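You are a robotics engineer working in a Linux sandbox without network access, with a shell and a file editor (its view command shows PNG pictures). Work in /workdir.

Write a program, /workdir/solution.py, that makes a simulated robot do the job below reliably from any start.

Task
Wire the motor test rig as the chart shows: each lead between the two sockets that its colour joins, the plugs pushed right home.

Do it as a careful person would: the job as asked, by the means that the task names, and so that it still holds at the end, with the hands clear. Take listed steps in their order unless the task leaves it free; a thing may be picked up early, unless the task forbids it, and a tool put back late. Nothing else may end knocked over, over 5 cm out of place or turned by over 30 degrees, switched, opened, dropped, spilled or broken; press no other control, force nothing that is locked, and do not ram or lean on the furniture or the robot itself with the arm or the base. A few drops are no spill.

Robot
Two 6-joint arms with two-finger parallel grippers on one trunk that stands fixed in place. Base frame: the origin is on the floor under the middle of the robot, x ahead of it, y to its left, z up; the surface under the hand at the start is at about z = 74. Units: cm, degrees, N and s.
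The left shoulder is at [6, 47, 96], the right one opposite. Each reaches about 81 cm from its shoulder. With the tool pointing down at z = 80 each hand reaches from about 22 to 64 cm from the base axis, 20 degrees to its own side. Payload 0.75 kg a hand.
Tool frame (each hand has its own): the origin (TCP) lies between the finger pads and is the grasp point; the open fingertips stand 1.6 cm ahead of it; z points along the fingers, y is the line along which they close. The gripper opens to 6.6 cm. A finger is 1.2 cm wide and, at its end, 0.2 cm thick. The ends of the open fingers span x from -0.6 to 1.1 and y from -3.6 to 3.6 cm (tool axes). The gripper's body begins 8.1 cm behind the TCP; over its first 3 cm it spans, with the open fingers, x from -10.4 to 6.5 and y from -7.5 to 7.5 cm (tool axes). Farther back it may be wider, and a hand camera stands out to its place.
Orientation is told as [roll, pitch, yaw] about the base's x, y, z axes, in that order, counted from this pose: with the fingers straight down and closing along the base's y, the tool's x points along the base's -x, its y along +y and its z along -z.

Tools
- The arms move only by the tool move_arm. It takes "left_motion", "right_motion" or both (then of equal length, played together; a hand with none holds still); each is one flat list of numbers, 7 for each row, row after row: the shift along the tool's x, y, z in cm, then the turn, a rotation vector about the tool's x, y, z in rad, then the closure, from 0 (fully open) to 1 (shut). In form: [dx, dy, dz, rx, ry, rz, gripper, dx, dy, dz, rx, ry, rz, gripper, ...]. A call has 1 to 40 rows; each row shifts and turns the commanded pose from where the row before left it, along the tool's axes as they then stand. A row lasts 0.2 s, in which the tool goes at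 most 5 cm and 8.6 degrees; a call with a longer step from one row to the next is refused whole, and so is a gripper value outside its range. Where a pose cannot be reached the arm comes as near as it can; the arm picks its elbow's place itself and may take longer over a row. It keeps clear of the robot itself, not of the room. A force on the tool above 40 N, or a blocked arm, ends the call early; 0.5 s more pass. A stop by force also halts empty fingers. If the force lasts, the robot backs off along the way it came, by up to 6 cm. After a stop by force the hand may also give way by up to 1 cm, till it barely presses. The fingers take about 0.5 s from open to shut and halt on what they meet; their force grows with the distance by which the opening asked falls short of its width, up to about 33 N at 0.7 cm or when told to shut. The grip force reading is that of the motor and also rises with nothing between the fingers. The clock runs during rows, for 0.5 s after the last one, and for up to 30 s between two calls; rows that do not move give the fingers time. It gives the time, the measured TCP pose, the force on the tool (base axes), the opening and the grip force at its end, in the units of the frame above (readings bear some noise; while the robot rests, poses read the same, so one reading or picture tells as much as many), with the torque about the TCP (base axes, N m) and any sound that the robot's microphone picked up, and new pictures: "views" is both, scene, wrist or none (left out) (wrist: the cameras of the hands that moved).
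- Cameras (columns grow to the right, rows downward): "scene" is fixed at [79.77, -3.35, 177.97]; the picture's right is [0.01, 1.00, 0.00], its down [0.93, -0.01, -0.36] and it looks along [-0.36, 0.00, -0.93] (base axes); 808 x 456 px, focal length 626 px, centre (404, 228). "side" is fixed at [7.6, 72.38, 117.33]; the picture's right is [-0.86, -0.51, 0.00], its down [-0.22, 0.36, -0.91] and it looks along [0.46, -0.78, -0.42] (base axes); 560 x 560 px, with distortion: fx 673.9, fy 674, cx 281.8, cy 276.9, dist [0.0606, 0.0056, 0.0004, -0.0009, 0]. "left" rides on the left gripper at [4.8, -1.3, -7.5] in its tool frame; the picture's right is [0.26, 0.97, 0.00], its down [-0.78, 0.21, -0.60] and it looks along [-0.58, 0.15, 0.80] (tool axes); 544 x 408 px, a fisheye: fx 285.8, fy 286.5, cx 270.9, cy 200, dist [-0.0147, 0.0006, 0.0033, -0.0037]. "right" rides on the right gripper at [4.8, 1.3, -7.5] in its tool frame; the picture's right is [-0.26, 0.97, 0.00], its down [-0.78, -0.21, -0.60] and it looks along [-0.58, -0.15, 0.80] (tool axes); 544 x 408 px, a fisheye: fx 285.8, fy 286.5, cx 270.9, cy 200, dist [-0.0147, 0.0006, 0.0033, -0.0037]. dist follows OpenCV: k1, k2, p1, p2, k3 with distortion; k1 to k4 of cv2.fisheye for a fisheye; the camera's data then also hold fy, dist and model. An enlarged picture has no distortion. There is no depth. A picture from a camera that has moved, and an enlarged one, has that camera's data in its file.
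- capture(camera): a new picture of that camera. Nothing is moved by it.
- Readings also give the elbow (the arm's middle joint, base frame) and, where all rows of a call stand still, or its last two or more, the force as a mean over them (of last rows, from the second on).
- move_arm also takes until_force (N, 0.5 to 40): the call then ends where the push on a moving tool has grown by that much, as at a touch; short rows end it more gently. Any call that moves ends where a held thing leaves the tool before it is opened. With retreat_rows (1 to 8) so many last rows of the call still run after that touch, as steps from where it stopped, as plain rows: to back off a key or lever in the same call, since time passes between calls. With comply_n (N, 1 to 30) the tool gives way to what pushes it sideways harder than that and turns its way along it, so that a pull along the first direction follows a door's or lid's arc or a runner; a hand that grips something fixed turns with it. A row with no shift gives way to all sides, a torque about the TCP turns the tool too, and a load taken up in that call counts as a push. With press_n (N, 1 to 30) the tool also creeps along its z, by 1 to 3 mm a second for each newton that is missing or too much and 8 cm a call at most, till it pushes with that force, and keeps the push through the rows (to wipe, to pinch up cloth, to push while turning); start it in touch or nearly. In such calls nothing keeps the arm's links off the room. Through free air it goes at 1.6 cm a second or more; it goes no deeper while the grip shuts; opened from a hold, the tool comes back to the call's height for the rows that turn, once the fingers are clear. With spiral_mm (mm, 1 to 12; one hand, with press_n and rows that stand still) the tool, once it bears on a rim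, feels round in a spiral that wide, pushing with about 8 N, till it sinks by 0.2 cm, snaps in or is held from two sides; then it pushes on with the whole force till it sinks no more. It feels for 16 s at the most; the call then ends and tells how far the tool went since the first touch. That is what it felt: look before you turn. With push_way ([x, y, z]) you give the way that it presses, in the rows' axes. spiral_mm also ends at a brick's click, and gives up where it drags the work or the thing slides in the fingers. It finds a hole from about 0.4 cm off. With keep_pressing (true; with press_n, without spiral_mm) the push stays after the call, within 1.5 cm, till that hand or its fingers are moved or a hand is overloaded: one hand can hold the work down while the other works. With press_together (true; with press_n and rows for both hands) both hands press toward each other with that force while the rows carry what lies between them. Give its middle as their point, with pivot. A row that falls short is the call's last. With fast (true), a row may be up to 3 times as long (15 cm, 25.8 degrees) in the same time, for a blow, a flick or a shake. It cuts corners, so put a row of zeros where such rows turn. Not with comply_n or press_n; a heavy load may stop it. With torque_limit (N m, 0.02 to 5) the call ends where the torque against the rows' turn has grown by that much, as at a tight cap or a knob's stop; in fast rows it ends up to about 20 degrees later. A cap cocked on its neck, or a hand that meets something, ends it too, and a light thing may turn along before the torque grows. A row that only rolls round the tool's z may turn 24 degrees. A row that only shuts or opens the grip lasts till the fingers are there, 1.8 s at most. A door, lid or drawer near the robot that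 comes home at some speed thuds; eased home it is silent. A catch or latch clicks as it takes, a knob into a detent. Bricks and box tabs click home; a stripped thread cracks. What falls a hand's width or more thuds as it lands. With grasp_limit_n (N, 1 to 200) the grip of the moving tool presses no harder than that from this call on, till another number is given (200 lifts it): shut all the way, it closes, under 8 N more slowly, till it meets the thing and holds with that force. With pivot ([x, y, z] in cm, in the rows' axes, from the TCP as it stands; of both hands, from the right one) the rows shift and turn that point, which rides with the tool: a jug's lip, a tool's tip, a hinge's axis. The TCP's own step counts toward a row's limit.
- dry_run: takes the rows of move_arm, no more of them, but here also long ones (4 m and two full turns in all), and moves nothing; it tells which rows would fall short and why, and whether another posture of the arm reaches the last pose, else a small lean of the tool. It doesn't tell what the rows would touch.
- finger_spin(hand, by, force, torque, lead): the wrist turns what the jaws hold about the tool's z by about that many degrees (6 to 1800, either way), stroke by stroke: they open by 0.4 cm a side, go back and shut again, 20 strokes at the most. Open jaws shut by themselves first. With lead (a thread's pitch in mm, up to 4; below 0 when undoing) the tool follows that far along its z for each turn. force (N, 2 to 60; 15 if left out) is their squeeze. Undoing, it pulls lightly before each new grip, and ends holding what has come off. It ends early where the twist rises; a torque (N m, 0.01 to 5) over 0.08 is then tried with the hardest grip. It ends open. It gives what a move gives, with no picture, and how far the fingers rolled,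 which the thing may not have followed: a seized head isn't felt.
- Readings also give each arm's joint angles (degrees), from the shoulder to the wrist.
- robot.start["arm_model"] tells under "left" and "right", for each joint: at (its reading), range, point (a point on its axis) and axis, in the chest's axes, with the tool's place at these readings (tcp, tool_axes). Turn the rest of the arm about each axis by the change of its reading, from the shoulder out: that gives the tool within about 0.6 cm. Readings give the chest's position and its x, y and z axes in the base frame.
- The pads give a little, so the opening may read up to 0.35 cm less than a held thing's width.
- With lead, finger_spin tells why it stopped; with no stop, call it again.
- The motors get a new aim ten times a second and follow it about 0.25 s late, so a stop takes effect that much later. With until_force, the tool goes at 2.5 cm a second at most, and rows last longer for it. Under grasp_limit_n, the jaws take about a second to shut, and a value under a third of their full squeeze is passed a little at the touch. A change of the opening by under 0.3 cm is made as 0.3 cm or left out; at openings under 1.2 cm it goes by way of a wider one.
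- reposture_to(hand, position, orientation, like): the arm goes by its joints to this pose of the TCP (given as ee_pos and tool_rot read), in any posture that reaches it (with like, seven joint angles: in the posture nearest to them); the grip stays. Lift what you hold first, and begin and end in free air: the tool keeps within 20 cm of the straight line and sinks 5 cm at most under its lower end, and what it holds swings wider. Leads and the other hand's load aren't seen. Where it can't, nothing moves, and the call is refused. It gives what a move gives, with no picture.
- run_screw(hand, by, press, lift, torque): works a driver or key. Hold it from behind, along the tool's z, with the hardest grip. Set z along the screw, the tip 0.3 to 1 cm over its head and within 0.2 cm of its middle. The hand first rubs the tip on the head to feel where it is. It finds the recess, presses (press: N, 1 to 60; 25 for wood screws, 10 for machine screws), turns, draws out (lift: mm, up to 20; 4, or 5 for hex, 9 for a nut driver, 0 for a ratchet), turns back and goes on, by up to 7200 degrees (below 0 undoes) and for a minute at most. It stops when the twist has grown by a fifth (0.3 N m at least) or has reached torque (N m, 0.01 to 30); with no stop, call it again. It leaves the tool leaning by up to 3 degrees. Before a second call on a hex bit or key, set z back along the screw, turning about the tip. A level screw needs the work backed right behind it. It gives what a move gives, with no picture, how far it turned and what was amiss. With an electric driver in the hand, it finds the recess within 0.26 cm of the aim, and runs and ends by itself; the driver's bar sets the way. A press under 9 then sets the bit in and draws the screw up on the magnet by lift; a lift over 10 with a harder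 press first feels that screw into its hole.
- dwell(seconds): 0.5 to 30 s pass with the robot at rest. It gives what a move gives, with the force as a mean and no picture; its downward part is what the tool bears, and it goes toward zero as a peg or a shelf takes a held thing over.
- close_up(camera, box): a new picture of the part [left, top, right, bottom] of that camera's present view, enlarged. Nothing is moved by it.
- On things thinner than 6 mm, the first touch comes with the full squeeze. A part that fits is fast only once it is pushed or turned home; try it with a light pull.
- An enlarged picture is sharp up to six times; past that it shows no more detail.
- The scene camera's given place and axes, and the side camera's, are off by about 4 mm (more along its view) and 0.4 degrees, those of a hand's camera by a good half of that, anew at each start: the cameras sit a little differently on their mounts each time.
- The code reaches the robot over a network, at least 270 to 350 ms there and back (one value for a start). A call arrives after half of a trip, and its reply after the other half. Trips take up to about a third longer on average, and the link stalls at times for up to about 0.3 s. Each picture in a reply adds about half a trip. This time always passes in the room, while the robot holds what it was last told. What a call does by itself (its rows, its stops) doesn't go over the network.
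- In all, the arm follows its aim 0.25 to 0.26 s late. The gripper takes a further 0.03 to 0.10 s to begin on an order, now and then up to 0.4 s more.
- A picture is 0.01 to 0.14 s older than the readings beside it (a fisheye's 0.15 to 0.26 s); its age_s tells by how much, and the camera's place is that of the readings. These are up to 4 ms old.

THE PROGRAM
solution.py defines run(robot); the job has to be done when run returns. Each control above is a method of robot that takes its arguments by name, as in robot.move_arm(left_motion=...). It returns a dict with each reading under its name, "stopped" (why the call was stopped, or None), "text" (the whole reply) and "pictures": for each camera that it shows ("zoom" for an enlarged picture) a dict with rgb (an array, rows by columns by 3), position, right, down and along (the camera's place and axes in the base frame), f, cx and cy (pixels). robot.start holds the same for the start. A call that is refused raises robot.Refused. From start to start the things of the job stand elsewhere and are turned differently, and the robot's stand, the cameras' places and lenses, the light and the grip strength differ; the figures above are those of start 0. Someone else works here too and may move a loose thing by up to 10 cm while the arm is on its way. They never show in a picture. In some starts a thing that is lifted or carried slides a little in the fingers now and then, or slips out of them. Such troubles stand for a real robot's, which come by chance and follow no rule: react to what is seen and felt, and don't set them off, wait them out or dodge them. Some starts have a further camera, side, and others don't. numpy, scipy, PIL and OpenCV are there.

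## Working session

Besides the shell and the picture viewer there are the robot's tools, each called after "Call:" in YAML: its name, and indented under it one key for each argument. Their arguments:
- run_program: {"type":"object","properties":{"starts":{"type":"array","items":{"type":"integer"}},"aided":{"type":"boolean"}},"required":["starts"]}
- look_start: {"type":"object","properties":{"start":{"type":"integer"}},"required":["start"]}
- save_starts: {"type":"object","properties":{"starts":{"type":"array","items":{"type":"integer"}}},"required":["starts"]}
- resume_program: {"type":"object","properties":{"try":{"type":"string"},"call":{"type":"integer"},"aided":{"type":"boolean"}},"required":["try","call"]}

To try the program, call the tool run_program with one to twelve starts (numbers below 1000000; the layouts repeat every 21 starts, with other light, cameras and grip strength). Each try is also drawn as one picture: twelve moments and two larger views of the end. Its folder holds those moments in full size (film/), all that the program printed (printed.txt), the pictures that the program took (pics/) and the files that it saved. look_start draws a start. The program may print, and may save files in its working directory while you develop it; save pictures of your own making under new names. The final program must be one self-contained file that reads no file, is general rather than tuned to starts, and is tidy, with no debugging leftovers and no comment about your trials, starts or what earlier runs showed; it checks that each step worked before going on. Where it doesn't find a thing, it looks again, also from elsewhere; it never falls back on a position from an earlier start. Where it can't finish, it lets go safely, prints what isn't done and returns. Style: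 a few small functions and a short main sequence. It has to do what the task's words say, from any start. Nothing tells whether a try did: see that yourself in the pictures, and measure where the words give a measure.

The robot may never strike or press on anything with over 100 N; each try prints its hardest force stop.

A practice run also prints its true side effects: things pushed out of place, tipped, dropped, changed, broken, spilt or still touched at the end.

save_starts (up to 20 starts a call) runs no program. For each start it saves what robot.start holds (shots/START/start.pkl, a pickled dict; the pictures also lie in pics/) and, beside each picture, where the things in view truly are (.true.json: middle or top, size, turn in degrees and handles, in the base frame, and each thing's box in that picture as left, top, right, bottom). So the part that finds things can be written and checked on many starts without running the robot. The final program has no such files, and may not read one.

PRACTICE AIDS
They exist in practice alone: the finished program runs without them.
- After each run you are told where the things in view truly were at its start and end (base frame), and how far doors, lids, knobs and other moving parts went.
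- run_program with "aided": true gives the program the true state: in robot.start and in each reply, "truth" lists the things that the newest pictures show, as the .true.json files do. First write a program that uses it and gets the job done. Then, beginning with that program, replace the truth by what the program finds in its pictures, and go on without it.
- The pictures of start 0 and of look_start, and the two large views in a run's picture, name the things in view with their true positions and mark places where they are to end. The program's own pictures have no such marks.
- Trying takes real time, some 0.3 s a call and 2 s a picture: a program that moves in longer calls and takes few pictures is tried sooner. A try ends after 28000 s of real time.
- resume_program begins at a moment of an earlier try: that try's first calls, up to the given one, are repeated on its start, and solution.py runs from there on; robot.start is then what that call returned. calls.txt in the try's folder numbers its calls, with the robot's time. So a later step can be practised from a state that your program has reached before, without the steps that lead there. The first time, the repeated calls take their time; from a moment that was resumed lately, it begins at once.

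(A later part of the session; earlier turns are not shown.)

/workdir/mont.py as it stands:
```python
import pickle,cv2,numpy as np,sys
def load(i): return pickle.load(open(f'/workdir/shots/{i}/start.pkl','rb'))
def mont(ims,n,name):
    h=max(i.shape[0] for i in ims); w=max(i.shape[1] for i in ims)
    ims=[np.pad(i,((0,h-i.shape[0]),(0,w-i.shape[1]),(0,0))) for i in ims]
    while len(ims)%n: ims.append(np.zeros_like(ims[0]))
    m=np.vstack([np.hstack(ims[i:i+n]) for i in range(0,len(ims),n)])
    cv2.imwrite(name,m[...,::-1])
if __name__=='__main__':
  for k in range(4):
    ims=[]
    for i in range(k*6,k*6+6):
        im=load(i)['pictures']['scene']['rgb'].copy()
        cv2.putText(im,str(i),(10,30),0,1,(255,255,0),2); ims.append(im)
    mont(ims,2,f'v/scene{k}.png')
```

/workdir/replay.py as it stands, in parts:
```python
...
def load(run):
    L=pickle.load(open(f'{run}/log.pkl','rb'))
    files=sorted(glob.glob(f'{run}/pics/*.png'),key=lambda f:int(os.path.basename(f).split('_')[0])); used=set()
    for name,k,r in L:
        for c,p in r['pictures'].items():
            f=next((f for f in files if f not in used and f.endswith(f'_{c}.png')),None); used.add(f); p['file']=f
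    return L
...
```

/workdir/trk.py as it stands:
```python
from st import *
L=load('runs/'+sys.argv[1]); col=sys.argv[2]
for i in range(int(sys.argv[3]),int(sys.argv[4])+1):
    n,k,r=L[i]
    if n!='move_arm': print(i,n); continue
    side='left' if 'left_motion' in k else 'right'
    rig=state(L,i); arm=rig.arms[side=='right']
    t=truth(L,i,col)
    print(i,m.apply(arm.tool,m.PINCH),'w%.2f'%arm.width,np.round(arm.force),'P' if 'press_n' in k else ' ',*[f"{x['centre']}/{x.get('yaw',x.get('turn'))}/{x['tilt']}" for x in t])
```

View /workdir/v/m.png

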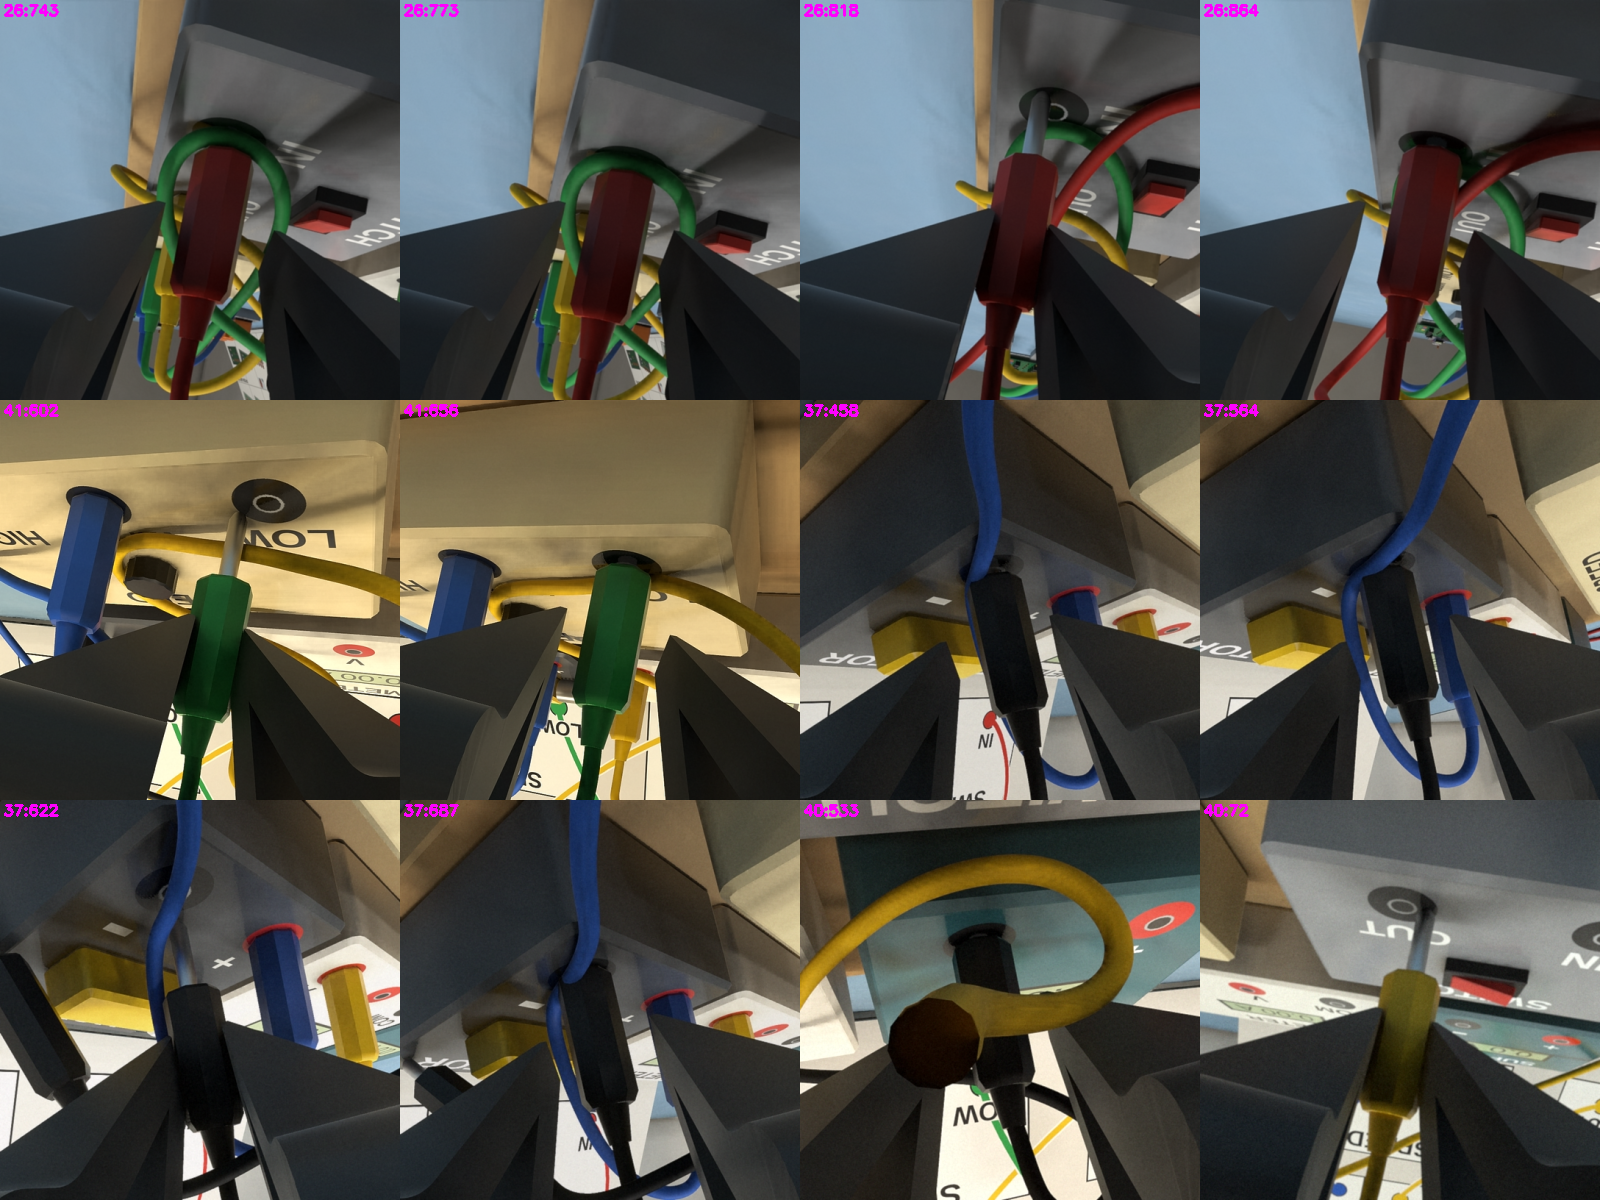

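```bash
cd /workdir && python3 trk.py 031_start40 yellow 65 90 | cut -c1-110; python3 trk.py 031_start40 yellow 123 131 | cut -c1-110; python3 - <<'E'
from st import *
L=load('runs/031_start40')
for i in (85,86,127,128): print(i,{k:(np.round(v,2).tolist()[:28] if isinstance(v,list) else v) for k,v in L[i][1].items()}); print(L[i][2]['text'][:900])
E
```

```text
65 [44.34  1.12 88.38] w1.04 [ 2. -3.  0.]   [51.7, 20.1, 74.9]/167.0/74 [44.5, 0.7, 88.1]/-101.0/1
66 close_up
67 [44.72  1.84 83.58] w1.04 [ 1. -1.  2.]   [51.6, 20.1, 74.9]/169.0/74 [45.0, 1.4, 83.3]/-100.0/4
68 [44.23  2.01 81.29] w1.04 [-2.  3.  2.]   [51.4, 20.0, 74.8]/-180.0/80 [44.5, 1.6, 81.0]/-100.0/3
69 [44.19  1.97 81.15] w1.04 [-3.  8.  3.]   [51.3, 19.9, 74.7]/-178.0/81 [44.5, 1.5, 80.8]/-100.0/3
70 [44.13  1.7  81.14] w1.04 [-4.  8.  3.]   [51.3, 19.9, 74.7]/-178.0/82 [44.4, 1.3, 80.8]/-100.0/3
71 [44.15  1.51 81.12] w1.04 [-4.  9.  6.] P [51.3, 19.9, 74.7]/-178.0/82 [44.4, 1.1, 80.8]/-100.0/4
72 close_up
73 [44.12  1.57 81.14] w1.04 [1. 0. 4.]   [51.3, 19.9, 74.7]/-178.0/82 [44.4, 1.2, 80.8]/-100.0/4
74 [43.91  1.95 81.31] w1.04 [ 5. -8. -5.]   [51.3, 19.9, 74.7]/-178.0/82 [44.2, 1.5, 81.0]/-100.0/4
75 [44.35  1.41 82.41] w1.04 [ 3. -6. -4.]   [51.4, 19.9, 74.7]/-178.0/81 [44.6, 1.0, 82.1]/-100.0/6
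76 [44.4   1.33 82.55] w1.04 [-1.  4.  0.]   [51.4, 19.9, 74.8]/-178.0/80 [44.7, 0.9, 82.3]/-100.0/6
77 [44.45  0.98 82.48] w1.04 [-3.  6.  3.]   [51.4, 19.9, 74.8]/-178.0/80 [44.7, 0.5, 82.2]/-100.0/6
78 [44.49  0.93 82.1 ] w1.04 [-1.  4.  3.]   [51.4, 19.9, 74.8]/-178.0/80 [44.8, 0.5, 81.8]/-100.0/7
79 [44.5   0.97 81.97] w1.04 [ 1. -2.  2.]   [51.4, 19.9, 74.7]/-178.0/81 [44.8, 0.5, 81.7]/-100.0/7
80 [44.36  1.2  81.64] w1.04 [ 0. -2.  3.]   [51.4, 19.9, 74.7]/-178.0/81 [44.6, 0.8, 81.3]/-100.0/7
81 [44.22  1.17 81.57] w1.04 [ 1. -1.  2.]   [51.4, 19.9, 74.7]/-177.0/81 [44.5, 0.7, 81.3]/-100.0/7
82 [44.04  0.99 80.56] w1.04 [-1.  1.  0.] P [51.3, 19.7, 74.6]/-176.0/90 [44.3, 0.6, 80.3]/-100.0/7
83 [44.02  0.98 80.54] w1.04 [-2. -1. 12.]   [51.3, 19.7, 74.6]/-174.0/88 [44.3, 0.6, 80.3]/-100.0/7
84 [44.03  0.96 80.43] w1.04 [ 1. -2. 17.]   [51.3, 19.6, 74.6]/-174.0/90 [44.3, 0.6, 80.2]/-100.0/7
85 [44.06  0.99 80.44] w1.04 [ 0. -1.  3.]   [51.3, 19.6, 74.6]/-174.0/90 [44.3, 0.6, 80.2]/-100.0/7
86 [43.82  1.19 80.46] w1.04 [ 4. -3. -3.]   [51.3, 19.7, 74.7]/-174.0/83 [44.2, 0.7, 80.2]/-102.0/10
87 [43.86  1.16 80.46] w1.04 [ 2. -1.  0.]   [51.3, 19.7, 74.7]/-174.0/83 [44.2, 0.7, 80.2]/-101.0/9
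88 [43.81  1.15 80.54] w1.04 [ 3. -6. -4.]   [51.3, 19.7, 74.7]/-174.0/83 [44.2, 0.7, 80.2]/-101.0/9
89 [43.84  1.28 80.59] w2.55 [ 0.  1. -0.]   [51.3, 19.7, 74.7]/-174.0/83 [44.7, 0.6, 80.2]/-102.0/3
90 [39.9   2.08 82.72] w2.55 [ 4. -8. -4.]   [51.3, 19.7, 74.7]/-174.0/83 [44.7, 0.6, 80.2]/-102.0/3
123 [44.7   0.94 88.32] w1.04 [-1. -1.  2.]   [44.7, 0.5, 88.8]/-139.0/2 [44.7, 0.6, 80.2]/-101.0/2
124 close_up
125 [44.58  1.37 83.81] w1.04 [-5.  1. 14.]   [44.6, 1.0, 84.3]/-140.0/0 [44.7, 0.6, 79.9]/-107.0/4
126 [45.3   1.29 83.42] w1.04 [-6. 12. 30.]   [45.4, 0.9, 84.2]/-136.0/17 [44.8, 0.5, 79.9]/-107.0/4
127 [45.19  1.41 82.11] w1.04 [-0.  4. 35.]   [45.5, 1.1, 83.0]/-131.0/35 [44.6, 0.6, 79.2]/-97.0/1
128 [45.15  1.39 82.24] w1.04 [-3.  5.  4.]   [45.4, 1.0, 83.1]/-131.0/35 [44.6, 0.6, 79.3]/-96.0/1
129 [45.15  1.41 82.28] w1.04 [ 1. -2.  2.]   [45.4, 1.0, 83.2]/-131.0/35 [44.6, 0.6, 79.3]/-96.0/1
130 [44.51  2.15 82.71] w1.04 [ 3. -3. -3.]   [44.8, 1.7, 83.6]/-130.0/38 [44.5, 0.8, 79.3]/-95.0/8
131 [44.59  2.16 82.78] w2.46 [-3.  8. -0.]   [51.3, 7.1, 78.6]/-165.0/70 [44.6, 0.7, 79.3]/-95.0/2
85 {'left_motion': [-0.34, -0.1, -0.12, 0.0, -0.01, -0.0, 1.0, -0.34, -0.1, -0.12, 0.0, -0.01, -0.0, 1.0, -0.34, -0.1, -0.11, 0.0, -0.01, -0.0, 1.0, -0.34, -0.1, -0.11, 0.0, -0.01, -0.0, 1.0]}
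t: 173.5
left_ee_pos: [42.23, -0.55, 81.74]
left_tool_rot: [3.0, -57.0, -17.5]
left_wrist_force: [0.2, -1.1, 3.2]
left_wrist_torque: [0.05, 0.09, 0.11]
left_gripper_width: 1.04
left_grip_force: 33.1
left_joint angles: [65.4, 45.6, 0.0, 86.5, -85.3, 41.1, 116.2]
left_elbow: [16.68, 23.7, 112.7]
right_ee_pos: [33.9, -26.21, 116.88]
right_tool_rot: [0.2, -20.2, 15.4]
right_wrist_force: [0.5, 0.2, -0.1]
right_wrist_torque: [-0.01, 0.02, 0.0]
right_gripper_width: 6.61
right_grip_force: 0.2
right_joint angles: [41.6, -11.5, 0.0, 83.9, -8.6, 89.2, 24.9]
right_elbow: [5.9, -47.1, 126.6]
left joints allow a turn about the tool's z of: [290.0, -60.0]
chest position: [0.0, 0.01, 95.99]
chest axes: [[1.0, 0.0, 0.0], [0.0, 1.0, 0.0], [0.0, 0.0, 1.0]]
86 {'left_motion': [-1.12, 0.04, -0.73, 0.0, 0.0, 0.0, 1.0, -1.12, 0.04, -0.73, 0.0, -0.0, 0.0, 1.0, -1.12, 0.04, -0.73, 0.0, -0.0, 0.0, 1.0]}
t: 175.2
left_ee_pos: [42.06, -0.34, 81.81]
left_tool_rot: [3.1, -54.8, -17.8]
left_wrist_force: [4.3, -2.6, -2.6]
left_wrist_torque: [-0.16, 0.21, -0.05]
left_gripper_width: 1.04
left_grip_force: 33.3
left_joint angles: [65.0, 44.7, 0.0, 86.6, -81.6, 40.0, 112.4]
left_elbow: [16.69, 23.99, 113.12]
right_ee_pos: [33.9, -26.21, 116.88]
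right_tool_rot: [0.2, -20.2, 15.4]
right_wrist_force: [-0.5, -0.7, 1.1]
right_wrist_torque: [0.02, 0.0, -0.01]
right_gripper_width: 6.61
right_grip_force: 0.0
right_joint angles: [41.6, -11.5, 0.0, 83.9, -8.6, 89.2, 24.9]
right_elbow: [5.9, -47.1, 126.6]
left joints allow a turn about the tool's z of: [280.0, -60.0]
chest position: [0.02, -0.0, 95.99]
chest axes: [[1.0, 0.0, -0.0002], [0.0, 1.0, 0.0002], [0.0002, -0.0002, 1.0]]
stops so far: 1, the hardest at 40 N
stopped in row 3 (left hand): the force on the tool passed its limit at 40 N (the readings are
127 {'left_motion': [0.56, 0.09, 0.16, -0.0, 0.01, 0.0, 1.0, 0.56, 0.09, 0.17, -0.0, 0.01, 0.0, 1.0, 0.56, 0.08, 0.17, -0.0, 0.01, 0.0, 1.0, 0.56, 0.08, 0.18, -0.0, 0.01, 0.0, 1.0]}
t: 258.1
left_ee_pos: [43.63, -0.23, 83.6]
left_tool_rot: [-1.0, -53.4, -3.4]
left_wrist_force: [-0.3, 4.2, 35.2]
left_wrist_torque: [-0.02, -0.13, 0.07]
left_gripper_width: 1.04
left_grip_force: 31.3
left_joint angles: [64.8, 46.6, 0.0, 77.3, -68.6, 48.3, 106.3]
left_elbow: [16.99, 23.62, 112.29]
right_ee_pos: [33.91, -26.22, 116.91]
right_tool_rot: [0.2, -20.3, 15.3]
right_wrist_force: [-0.2, 0.6, 0.5]
right_wrist_torque: [0.0, -0.02, 0.0]
right_gripper_width: 6.61
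right_grip_force: 0.0
right_joint angles: [41.6, -11.5, 0.0, 83.9, -8.6, 89.2, 24.9]
right_elbow: [5.9, -47.1, 126.6]
left joints allow a turn about the tool's z of: [280.0, -70.0]
chest position: [-0.04, 0.01, 95.99]
chest axes: [[1.0, 0.0, 0.0005], [0.0, 1.0, 0.0], [-0.0005, 0.0, 1.0]]
heard: snap
stops so far: 2, the hardest at 40 N
128 {'left_motion': [0.63, 0.07, 0.04, -0.0, -0.0, -0.0, 1.0, 0.63, 0.07, 0.04, -0.0, -0.0, -0.0, 1.0]}
t: 259.8
left_ee_pos: [43.56, -0.25, 83.71]
left_tool_rot: [-2.4, -54.3, -1.9]
left_wrist_force: [-2.9, 4.7, 3.7]
left_wrist_torque: [-0.05, 0.03, -0.16]
left_gripper_width: 1.04
left_grip_force: 31.8
left_joint angles: [65.0, 46.6, 0.0, 77.8, -70.2, 48.5, 108.7]
left_elbow: [16.91, 23.51, 112.29]
right_ee_pos: [33.91, -26.22, 116.91]
right_tool_rot: [0.2, -20.3, 15.3]
right_wrist_force: [-0.3, -0.3, 0.4]
right_wrist_torque: [0.02, -0.02, -0.01]
right_gripper_width: 6.61
right_grip_force: 0.1
right_joint angles: [41.6, -11.5, 0.0, 83.9, -8.6, 89.2, 24.9]
right_elbow: [5.9, -47.1, 126.6]
left joints allow a turn about the tool's z of: [280.0, -60.0]
chest position: [-0.01, 0.01, 95.99]
chest axes: [[1.0, 0.0, 0.0001], [0.0, 1.0, 0.0], [-0.0001, 0.0, 1.0]]
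stops so far: 3, the hardest at 40 N
stopped in row 2 (left hand): the force on the tool passed its limit at 40 N (the readings are fro
```

```bash
cd /workdir && ls && wc -l src/*.py && cat src/a_base.py src/b_arm.py
```

```text
build.sh
cal.pkl
cal2.pkl
chk.py
col.py
devlib.py
devwrap.py
e8.py
ed.py
face.png
fr.py
fric.py
gaps.pkl
geo.py
held.pkl
hist.py
ins.py
jseq.py
kin.py
lands.py
last.sh
look.pkl
m.py
mk_held.py
mont.py
nt.sh
nthere.py
old
pics
pics.py
play.py
replay.py
resume.py
runs
seg.sh
shots
sm.py
snaps.py
solution.py
sounds.py
src
st.py
start0
stats.py
stiff.py
stiff2.py
t_chart.py
t_fake.py
t_fit.py
t_gap0.py
t_gap1.py
t_h2.py
t_h3.py
t_h4.py
t_held.py
t_map.py
t_merit.py
t_next.py
t_nm.py
t_order.py
t_order2.py
t_plan.py
t_rank.py
t_seat.py
t_sock.py
t_spots.py
t_stand.py
t_tmp.py
t_touch.py
trk.py
v
vis.py
wayp.py
  132 src/a_base.py
  216 src/b_arm.py
  167 src/c_rig.py
  214 src/d_see.py
  141 src/e_plan.py
  403 src/f_job.py
 1273 total
"""Wires the motor test rig as its chart shows.

The rig serves as the target on which both arms are calibrated. A plug is taken off the table with
the hand leaning over its cord, so that the hand, leaning the other way, holds it upright. A plug
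that can't be taken so where it lies is first laid out in front of the rig.
Lengths are in cm, angles in degrees; poses are 4 x 4 matrices in the base frame.
"""
import contextlib
import itertools

import cv2
import numpy as np
from scipy.optimize import least_squares
from scipy.spatial.transform import Rotation

TABLE, DECK, HIGH = 74.0, 78.15, 90.0  # heights of the table, of the modules' tops and of travel
UP = np.array([0.0, 0.0, 1.0])


class Setback(Exception):
    """A step didn't work; the plug is looked for and tried anew."""


# ---------------------------------------------------------------- geometry

inv, norm = np.linalg.inv, np.linalg.norm


def first(option):
    return option[0]


def unit(v):
    return v / norm(v, axis=-1, keepdims=True)


def rot(axes, angles):
    return Rotation.from_euler(axes, angles, degrees=True).as_matrix()


def rotvec(T):
    return Rotation.from_matrix(T[:3, :3]).as_rotvec()


def pose(R=np.eye(3), p=(0, 0, 0)):
    T = np.eye(4)
    T[:3, :3], T[:3, 3] = R, p
    return T


def twist(x):
    return pose(Rotation.from_rotvec(x[:3]).as_matrix(), x[3:])


def shifted(T, by):
    return pose(p=by) @ T


def raised(T, height):
    return shifted(T, max(height - T[2, 3], 0) * UP)


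def apply(T, points):
    return np.asarray(points, float) @ T[:3, :3].T + T[:3, 3]


def beyond(x, y, box):
    """How far a point lies beyond each side of a box: (x from, x to, y from, y to)."""
    return np.array([box[0] - x, x - box[1], box[2] - y, y - box[3]])


def inside(x, y, box, margin=0.0):
    return beyond(x, y, box).max(0) < margin


DOWN = np.diag([-1.0, 1.0, -1.0])


def leaning(heading, lean):
    """Tool axes with the fingers leaning toward the heading and the camera on the other side."""
    return rot("ZY", [heading, -lean]) @ DOWN


class View:
    """An undistorted picture with its camera's pose T."""

    def __init__(self, pic):
        u, _, v = np.linalg.svd(np.column_stack([pic["right"], pic["down"], pic["along"]]))
        self.rgb, self.T = pic["rgb"], pose(u @ v, pic["position"])
        self.K = np.array([[pic["f"], 0, pic["cx"] - .5], [0, pic["f"], pic["cy"] - .5], [0, 0, 1]])

    def pixels(self, points, T=None):
        q = apply(inv(self.T if T is None else T), points) @ self.K.T
        return q[..., :2] / np.maximum(q[..., 2:], 1e-3)

    def on_plane(self, px, plane):
        """The x and y at which the pixels' rays meet the plane."""
        q = np.c_[px, np.ones(len(px))] @ inv(self.homography(plane)).T
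        return q[:, :2] / q[:, 2:]

    def homography(self, plane):
        return self.K @ (inv(self.T) @ plane)[:3, [0, 1, 3]]

    def sample(self, image, points):
        """The image's values where a grid of points shows; 0 outside the picture."""
        return cv2.remap(image, np.float32(self.pixels(points)), None, cv2.INTER_LINEAR)

    def cover(self, solids):
        """Where convex solids, given by their corners, show."""
        mask = np.zeros(self.rgb.shape[:2], np.uint8)
        for corners in solids:
            hull = cv2.convexHull(np.int32(np.clip(self.pixels(corners), -9999, 9999) * 8))
            cv2.fillConvexPoly(mask, hull, 1, shift=3)
        return mask > 0


def grid(scale, box):
    """The x and y of the pixels of a top view, at so many pixels per cm."""
    return np.mgrid[box[0]:box[1]:1 / scale, box[2]:box[3]:1 / scale]


def correlate(image, patch, mask):
    score = cv2.matchTemplate(image, patch, cv2.TM_CCOEFF_NORMED, mask=np.uint8(mask))
    return np.where(np.abs(score) <= 1, score, 0)


def best_of(score):
    return np.unravel_index(np.argmax(score), score.shape)


def disc(radius):
    return cv2.getStructuringElement(cv2.MORPH_ELLIPSE, (2 * round(radius) + 1,) * 2)


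# ---------------------------------------------------------------- the arms

WRIST_AXES = rot("Y", -90) @ DOWN
STIFFNESS = np.array([550, 550, 550, 200, 200, 200])  # of the joints, in N cm per degree
PICTURE = np.array([544, 408])
WIDE, NEAR, HELD = (70, 0, 474, 330), (130, 0, 410, 240), (171, 40, 371, 240)  # parts of a hand camera's picture
HALVES = (75, 0, 290, 120), (252, 0, 467, 120)
FINGERTIP = [(x, y, 1.6) for x in (-.12, .87) for y in (0, .2)]
FINGER = [*FINGERTIP, (-2.2, .55, -5), (1.9, .45, -5), (-2.2, 3, -5), (2.3, 3, -5)]
KNUCKLE = list(itertools.product((-2.3, 2.9), (.65, 3.4), (-6.6, -4.8)))
PALM = [list(itertools.product((-2, 2), (-7.5, 7.5), (-8.1, -11))),
        [(x, y, z) for x, z in ((5.4, -6.7), (6.2, -7.9), (0, -9)) for y in (-3.3, 3.3)],  # camera
        [(x, y, z) for x, z in ((-9.7, -9.3), (-11.1, -11.6), (0, -9)) for y in (-3.3, 3.3)]]  # bracket


def jaws(width, parts=(FINGER, KNUCKLE)):
    """The corners of the fingers' parts, in the tool's frame."""
    return [(np.array(part) + (0, width / 2, 0)) * (1, side, 1) for part in parts for side in (1, -1)]


class Arm:
    """One arm. Its poses are the true ones: those of the joints' readings plus their calibrated offsets."""

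    def __init__(self, robot, side):
        self.robot, self.side, self.sign = robot, side, 1 if side == "left" else -1
        model = robot.start["arm_model"][side]
        shoulder, elbow, wrist, tcp = np.array([*(model["point"][i] for i in (1, 3, 5)), model["tcp"]])
        self.shoulder = shoulder + robot.start["chest position"]
        self.links = norm([elbow - shoulder, wrist - elbow, tcp - wrist], axis=1)
        self.crook = np.degrees(np.arccos(unit(elbow - shoulder)[2])) - model["at"][1]
        self.shoulder_end = model["range"][1][1]
        self.offsets, self.mount_error = np.zeros(6), np.zeros(6)
        self.grip, self.snaps, self.held = 0.0, 0, np.eye(4)
        self.take_in(robot.start)
        self.aim = self.reading
        camera = View(robot.start["pictures"][side])
        self.mount, self.lens = inv(self.reading) @ camera.T, camera.K

    def take_in(self, reply):
        self.reading = pose(rot("xyz", reply[self.side + "_tool_rot"]) @ DOWN, reply[self.side + "_ee_pos"])
        self.width, self.force = reply[self.side + "_gripper_width"], np.array(reply[self.side + "_wrist_force"])

    def forward(self, q):
        upper, fore = rot("ZY", [[q[0], q[1] + self.crook - 90], [q[0], q[1] + q[2] - 90]])
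        R = fore @ rot("XYX", q[3:]) @ WRIST_AXES
        return pose(R, self.shoulder + self.links @ [upper[:, 0], fore[:, 0], R[:, 2]])

    def joints(self, T):
        """Elbow up, wrist bent the usual way; beyond reach, the all but stretched arm."""
        upper, fore, hand = self.links
        w = T[:3, 3] - hand * T[:3, 2] - self.shoulder
        r = min(norm(w), upper + fore - .3)
        a, b = np.degrees(np.arccos([(upper ** 2 + r * r - fore ** 2) / (2 * upper * r),
                                     (fore ** 2 + r * r - upper ** 2) / (2 * fore * r)]))
        heading, rise = np.degrees([np.arctan2(w[1], w[0]), np.arcsin(unit(w)[2])])
        M = rot("ZY", [heading, b - rise]).T @ T[:3, :3] @ WRIST_AXES.T
        wrist = np.arctan2(M[1, 0], -M[2, 0]), np.arccos(np.clip(M[0, 0], -1, 1)), np.arctan2(M[0, 1], M[0, 2])
        return np.r_[heading, 90 - rise - a - self.crook, a + b + self.crook, np.degrees(wrist)]

    def ease(self, T):
        """By how many degrees the pose is clear of the joints' ends and of the singular postures."""
        q = self.joints(T) - self.offsets
        return min(self.shoulder_end - q[1], q[1] + 45, (q[2] - self.crook - 20) / 2, 140 - q[2],
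                   105 - abs(q[3]), q[4] - 14, 116 - q[4], 165 - abs(q[5]))

    @property
    def tool(self):
        return self.forward(self.joints(self.reading) + self.offsets)

    @property
    def plug(self):
        return self.tool @ self.held

    def camera(self, q):
        return self.forward(q + self.offsets) @ self.mount @ twist(self.mount_error)

    def send(self, rows, **options):
        try:
            reply = self.robot.move_arm(**{self.side + "_motion": np.ravel(rows).tolist()}, **options)
        except self.robot.Refused as refusal:
            self.aim = self.reading
            raise Setback(str(refusal)) from refusal
        self.take_in(reply)
        self.snaps += "snap" in reply["text"]
        self.stopped = reply["stopped"] or ("out of reach" in reply["text"] and "the arm fell short")

    def play(self, path, rest=0, **options):
        """Runs the commanded pose along the path, then holds it for so many rows."""
        steps = [inv(a) @ b for a, b in zip([self.aim] + path, path)] + [np.eye(4)] * rest
        self.aim = path[-1] if path else self.aim
        for i in range(0, len(steps), 40):
            self.send([(*s[:3, 3], *rotvec(s), self.grip) for s in steps[i:i + 40]], **options)
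            if self.stopped:
                if "sank" not in self.stopped: dbg("STOP", self.stopped[:90])
                self.aim = self.reading
                break

    def go(self, path, rest=0):
        """Runs a path on which nothing should stop the arm."""
        self.play(path, rest)
        if self.stopped:
            raise Setback(self.stopped)

    def line(self, goal, step):
        """A straight path of commanded poses."""
        turn, shift = rotvec(inv(self.aim) @ goal), goal[:3, 3] - self.aim[:3, 3]
        n = int(max(norm(shift) / step, norm(turn) / .12)) + 1
        return [shifted(self.aim @ twist(np.r_[turn * t, 0, 0, 0]), shift * t) for t in np.arange(1, n + 1) / n]

    def sweep(self, q0, q1, floor=0):
        """A path on which all joints turn evenly, raised where it dips under the floor."""
        n = int(np.abs(q1 - q0).max() / 9) + 1
        while True:
            path = [raised(self.forward(q), floor) for q in np.linspace(q0, q1, n + 1)]
            steps = [inv(a) @ b for a, b in zip(path, path[1:])]
            excess = max(max(norm(s[:3, 3]) / 3.5, norm(rotvec(s)) / .14) for s in steps)
            if excess <= 1:
                return path[1:]
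            n = int(n * excess) + 1

    def travel(self, goal, rest=1):
        """Goes up, across and down to the goal."""
        self.aim = self.reading
        here, there = self.joints(self.aim), self.joints(goal) - self.offsets
        over_here, over_there = (self.joints(raised(self.forward(q), HIGH)) for q in (here, there))
        floor = min(self.forward(over_here)[2, 3], self.forward(over_there)[2, 3], HIGH)
        self.go(self.sweep(here, over_here) + self.sweep(over_here, over_there, floor)
                + self.sweep(over_there, there), rest)

    def nudge(self, by, step=1.5):
        self.go(self.line(shifted(self.aim, by), step))

    def head_for(self, goal, step=.7):
        self.go(self.line(self.aim @ inv(self.tool) @ goal, step))

    def settle(self, goal, within, point):
        """Goes straight to the goal; works against the joints' friction till the tool's point is there."""
        for attempt in range(9):
            miss = apply(goal, point) - apply(self.tool, point)
            miss[2] -= np.clip(miss[2], -.15, .15)
            if attempt < 2 and norm(rotvec(inv(self.tool) @ goal)) > .015:
                self.head_for(goal)
            elif norm(miss) > within:
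                self.nudge(.75 * miss, .7)
            else:
                break
        dbg("settle", attempt, apply(goal, point) - apply(self.tool, point), np.degrees(rotvec(goal @ inv(self.tool))))

    def press_down(self, force=4, **options):
        self.play([], 12, press_n=force, push_way=(-self.tool[2, :3]).tolist(), **options)

    def drag(self, by):
        self.play(self.line(shifted(self.aim, by), .3), press_n=2, push_way=(-self.tool[2, :3]).tolist())

    def bear(self, force):
        """Winds the joints up by as much as it takes for the tool to meet this force."""
        q = self.joints(self.reading)
        levers = np.degrees([(self.forward(q + turn) - self.forward(q))[:3, 3] for turn in np.eye(6)])
        self.play(self.line(self.forward(self.joints(self.aim) + levers @ (self.force - force) / STIFFNESS), .4))

    def relax(self):
        """Unwinds the joints, so that the tool presses on nothing."""
        for _ in range(4):
            self.bear(2 * UP)
            if norm(self.force) < 7:
                break
        self.aim = self.reading

    def open_to(self, width, rest=0):
        """Sets the opening; without rows of rest, it changes during the next move."""
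        self.grip = float(np.clip(1 - width / 6.6, 0, 1))
        if rest:
            self.play([], rest)

    def squeeze(self, force=200):
        self.play([], 3, grasp_limit_n=force)

    def regrip(self):
        """Lets go for a moment, too short for a springy cord to pull the plug away, and grips with full force."""
        self.send([(0, 0, 0, 0, 0, 0, grip) for grip in (1 - 1.5 / 6.6, 1, 1, 1)], grasp_limit_n=200)

    def look(self, box):
        view = View(self.robot.close_up(camera=self.side, box=list(box))["pictures"]["zoom"])
        view.arm, view.q, view.width = self, self.joints(view.T @ inv(self.mount)), self.width
        view.T, self.view = self.camera(view.q), view
        return view

    def zoom_on(self, point, size):
        """A picture of so many cm round a point."""
        ray, f = apply(inv(self.camera(self.joints(self.reading))), point), self.lens[0, 0]
        middle, half = self.lens[:2, 2] + f * np.arccos(unit(ray)[2]) * unit(ray[:2]), f * size / 2 / norm(ray)
        middle = np.clip(middle, half, PICTURE - half)
        return self.look(np.r_[middle - half, middle + half].astype(int).tolist())

    def look_at(self, target, heading, lean, distance, box):
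        """Points the fingers at the target, or as near to it as they can, and takes a picture."""
        R, homeward = leaning(heading, lean), unit((self.shoulder - target) * (1, 1, 0))
        goals = [pose(R, target - distance * R[:, 2] + shift * homeward) for shift in range(25)]
        self.travel(max(goals, key=lambda goal: min(self.ease(goal), 4)), 2)
        return self.look(box)

    def park(self):
        """Goes out of the way, to where the camera overlooks the arm's half of the table."""
        self.open_to(6.6)
        goal = pose(leaning(-15 * self.sign, 20), (34, 26 * self.sign, 117))
        if norm(self.tool[:3, 3] - goal[:3, 3]) > 3:
            self.travel(goal, 2)


def hidden(view, margin):
    """Where the fingers, grown by about the margin, hide a hand camera's view."""
    tool = view.T @ inv(view.arm.mount @ twist(view.arm.mount_error))
    mask = view.cover(apply(tool, part) for part in jaws(view.width))
    return cv2.dilate(np.uint8(mask), disc(margin * view.K[0, 0] / 10)) > 0
```

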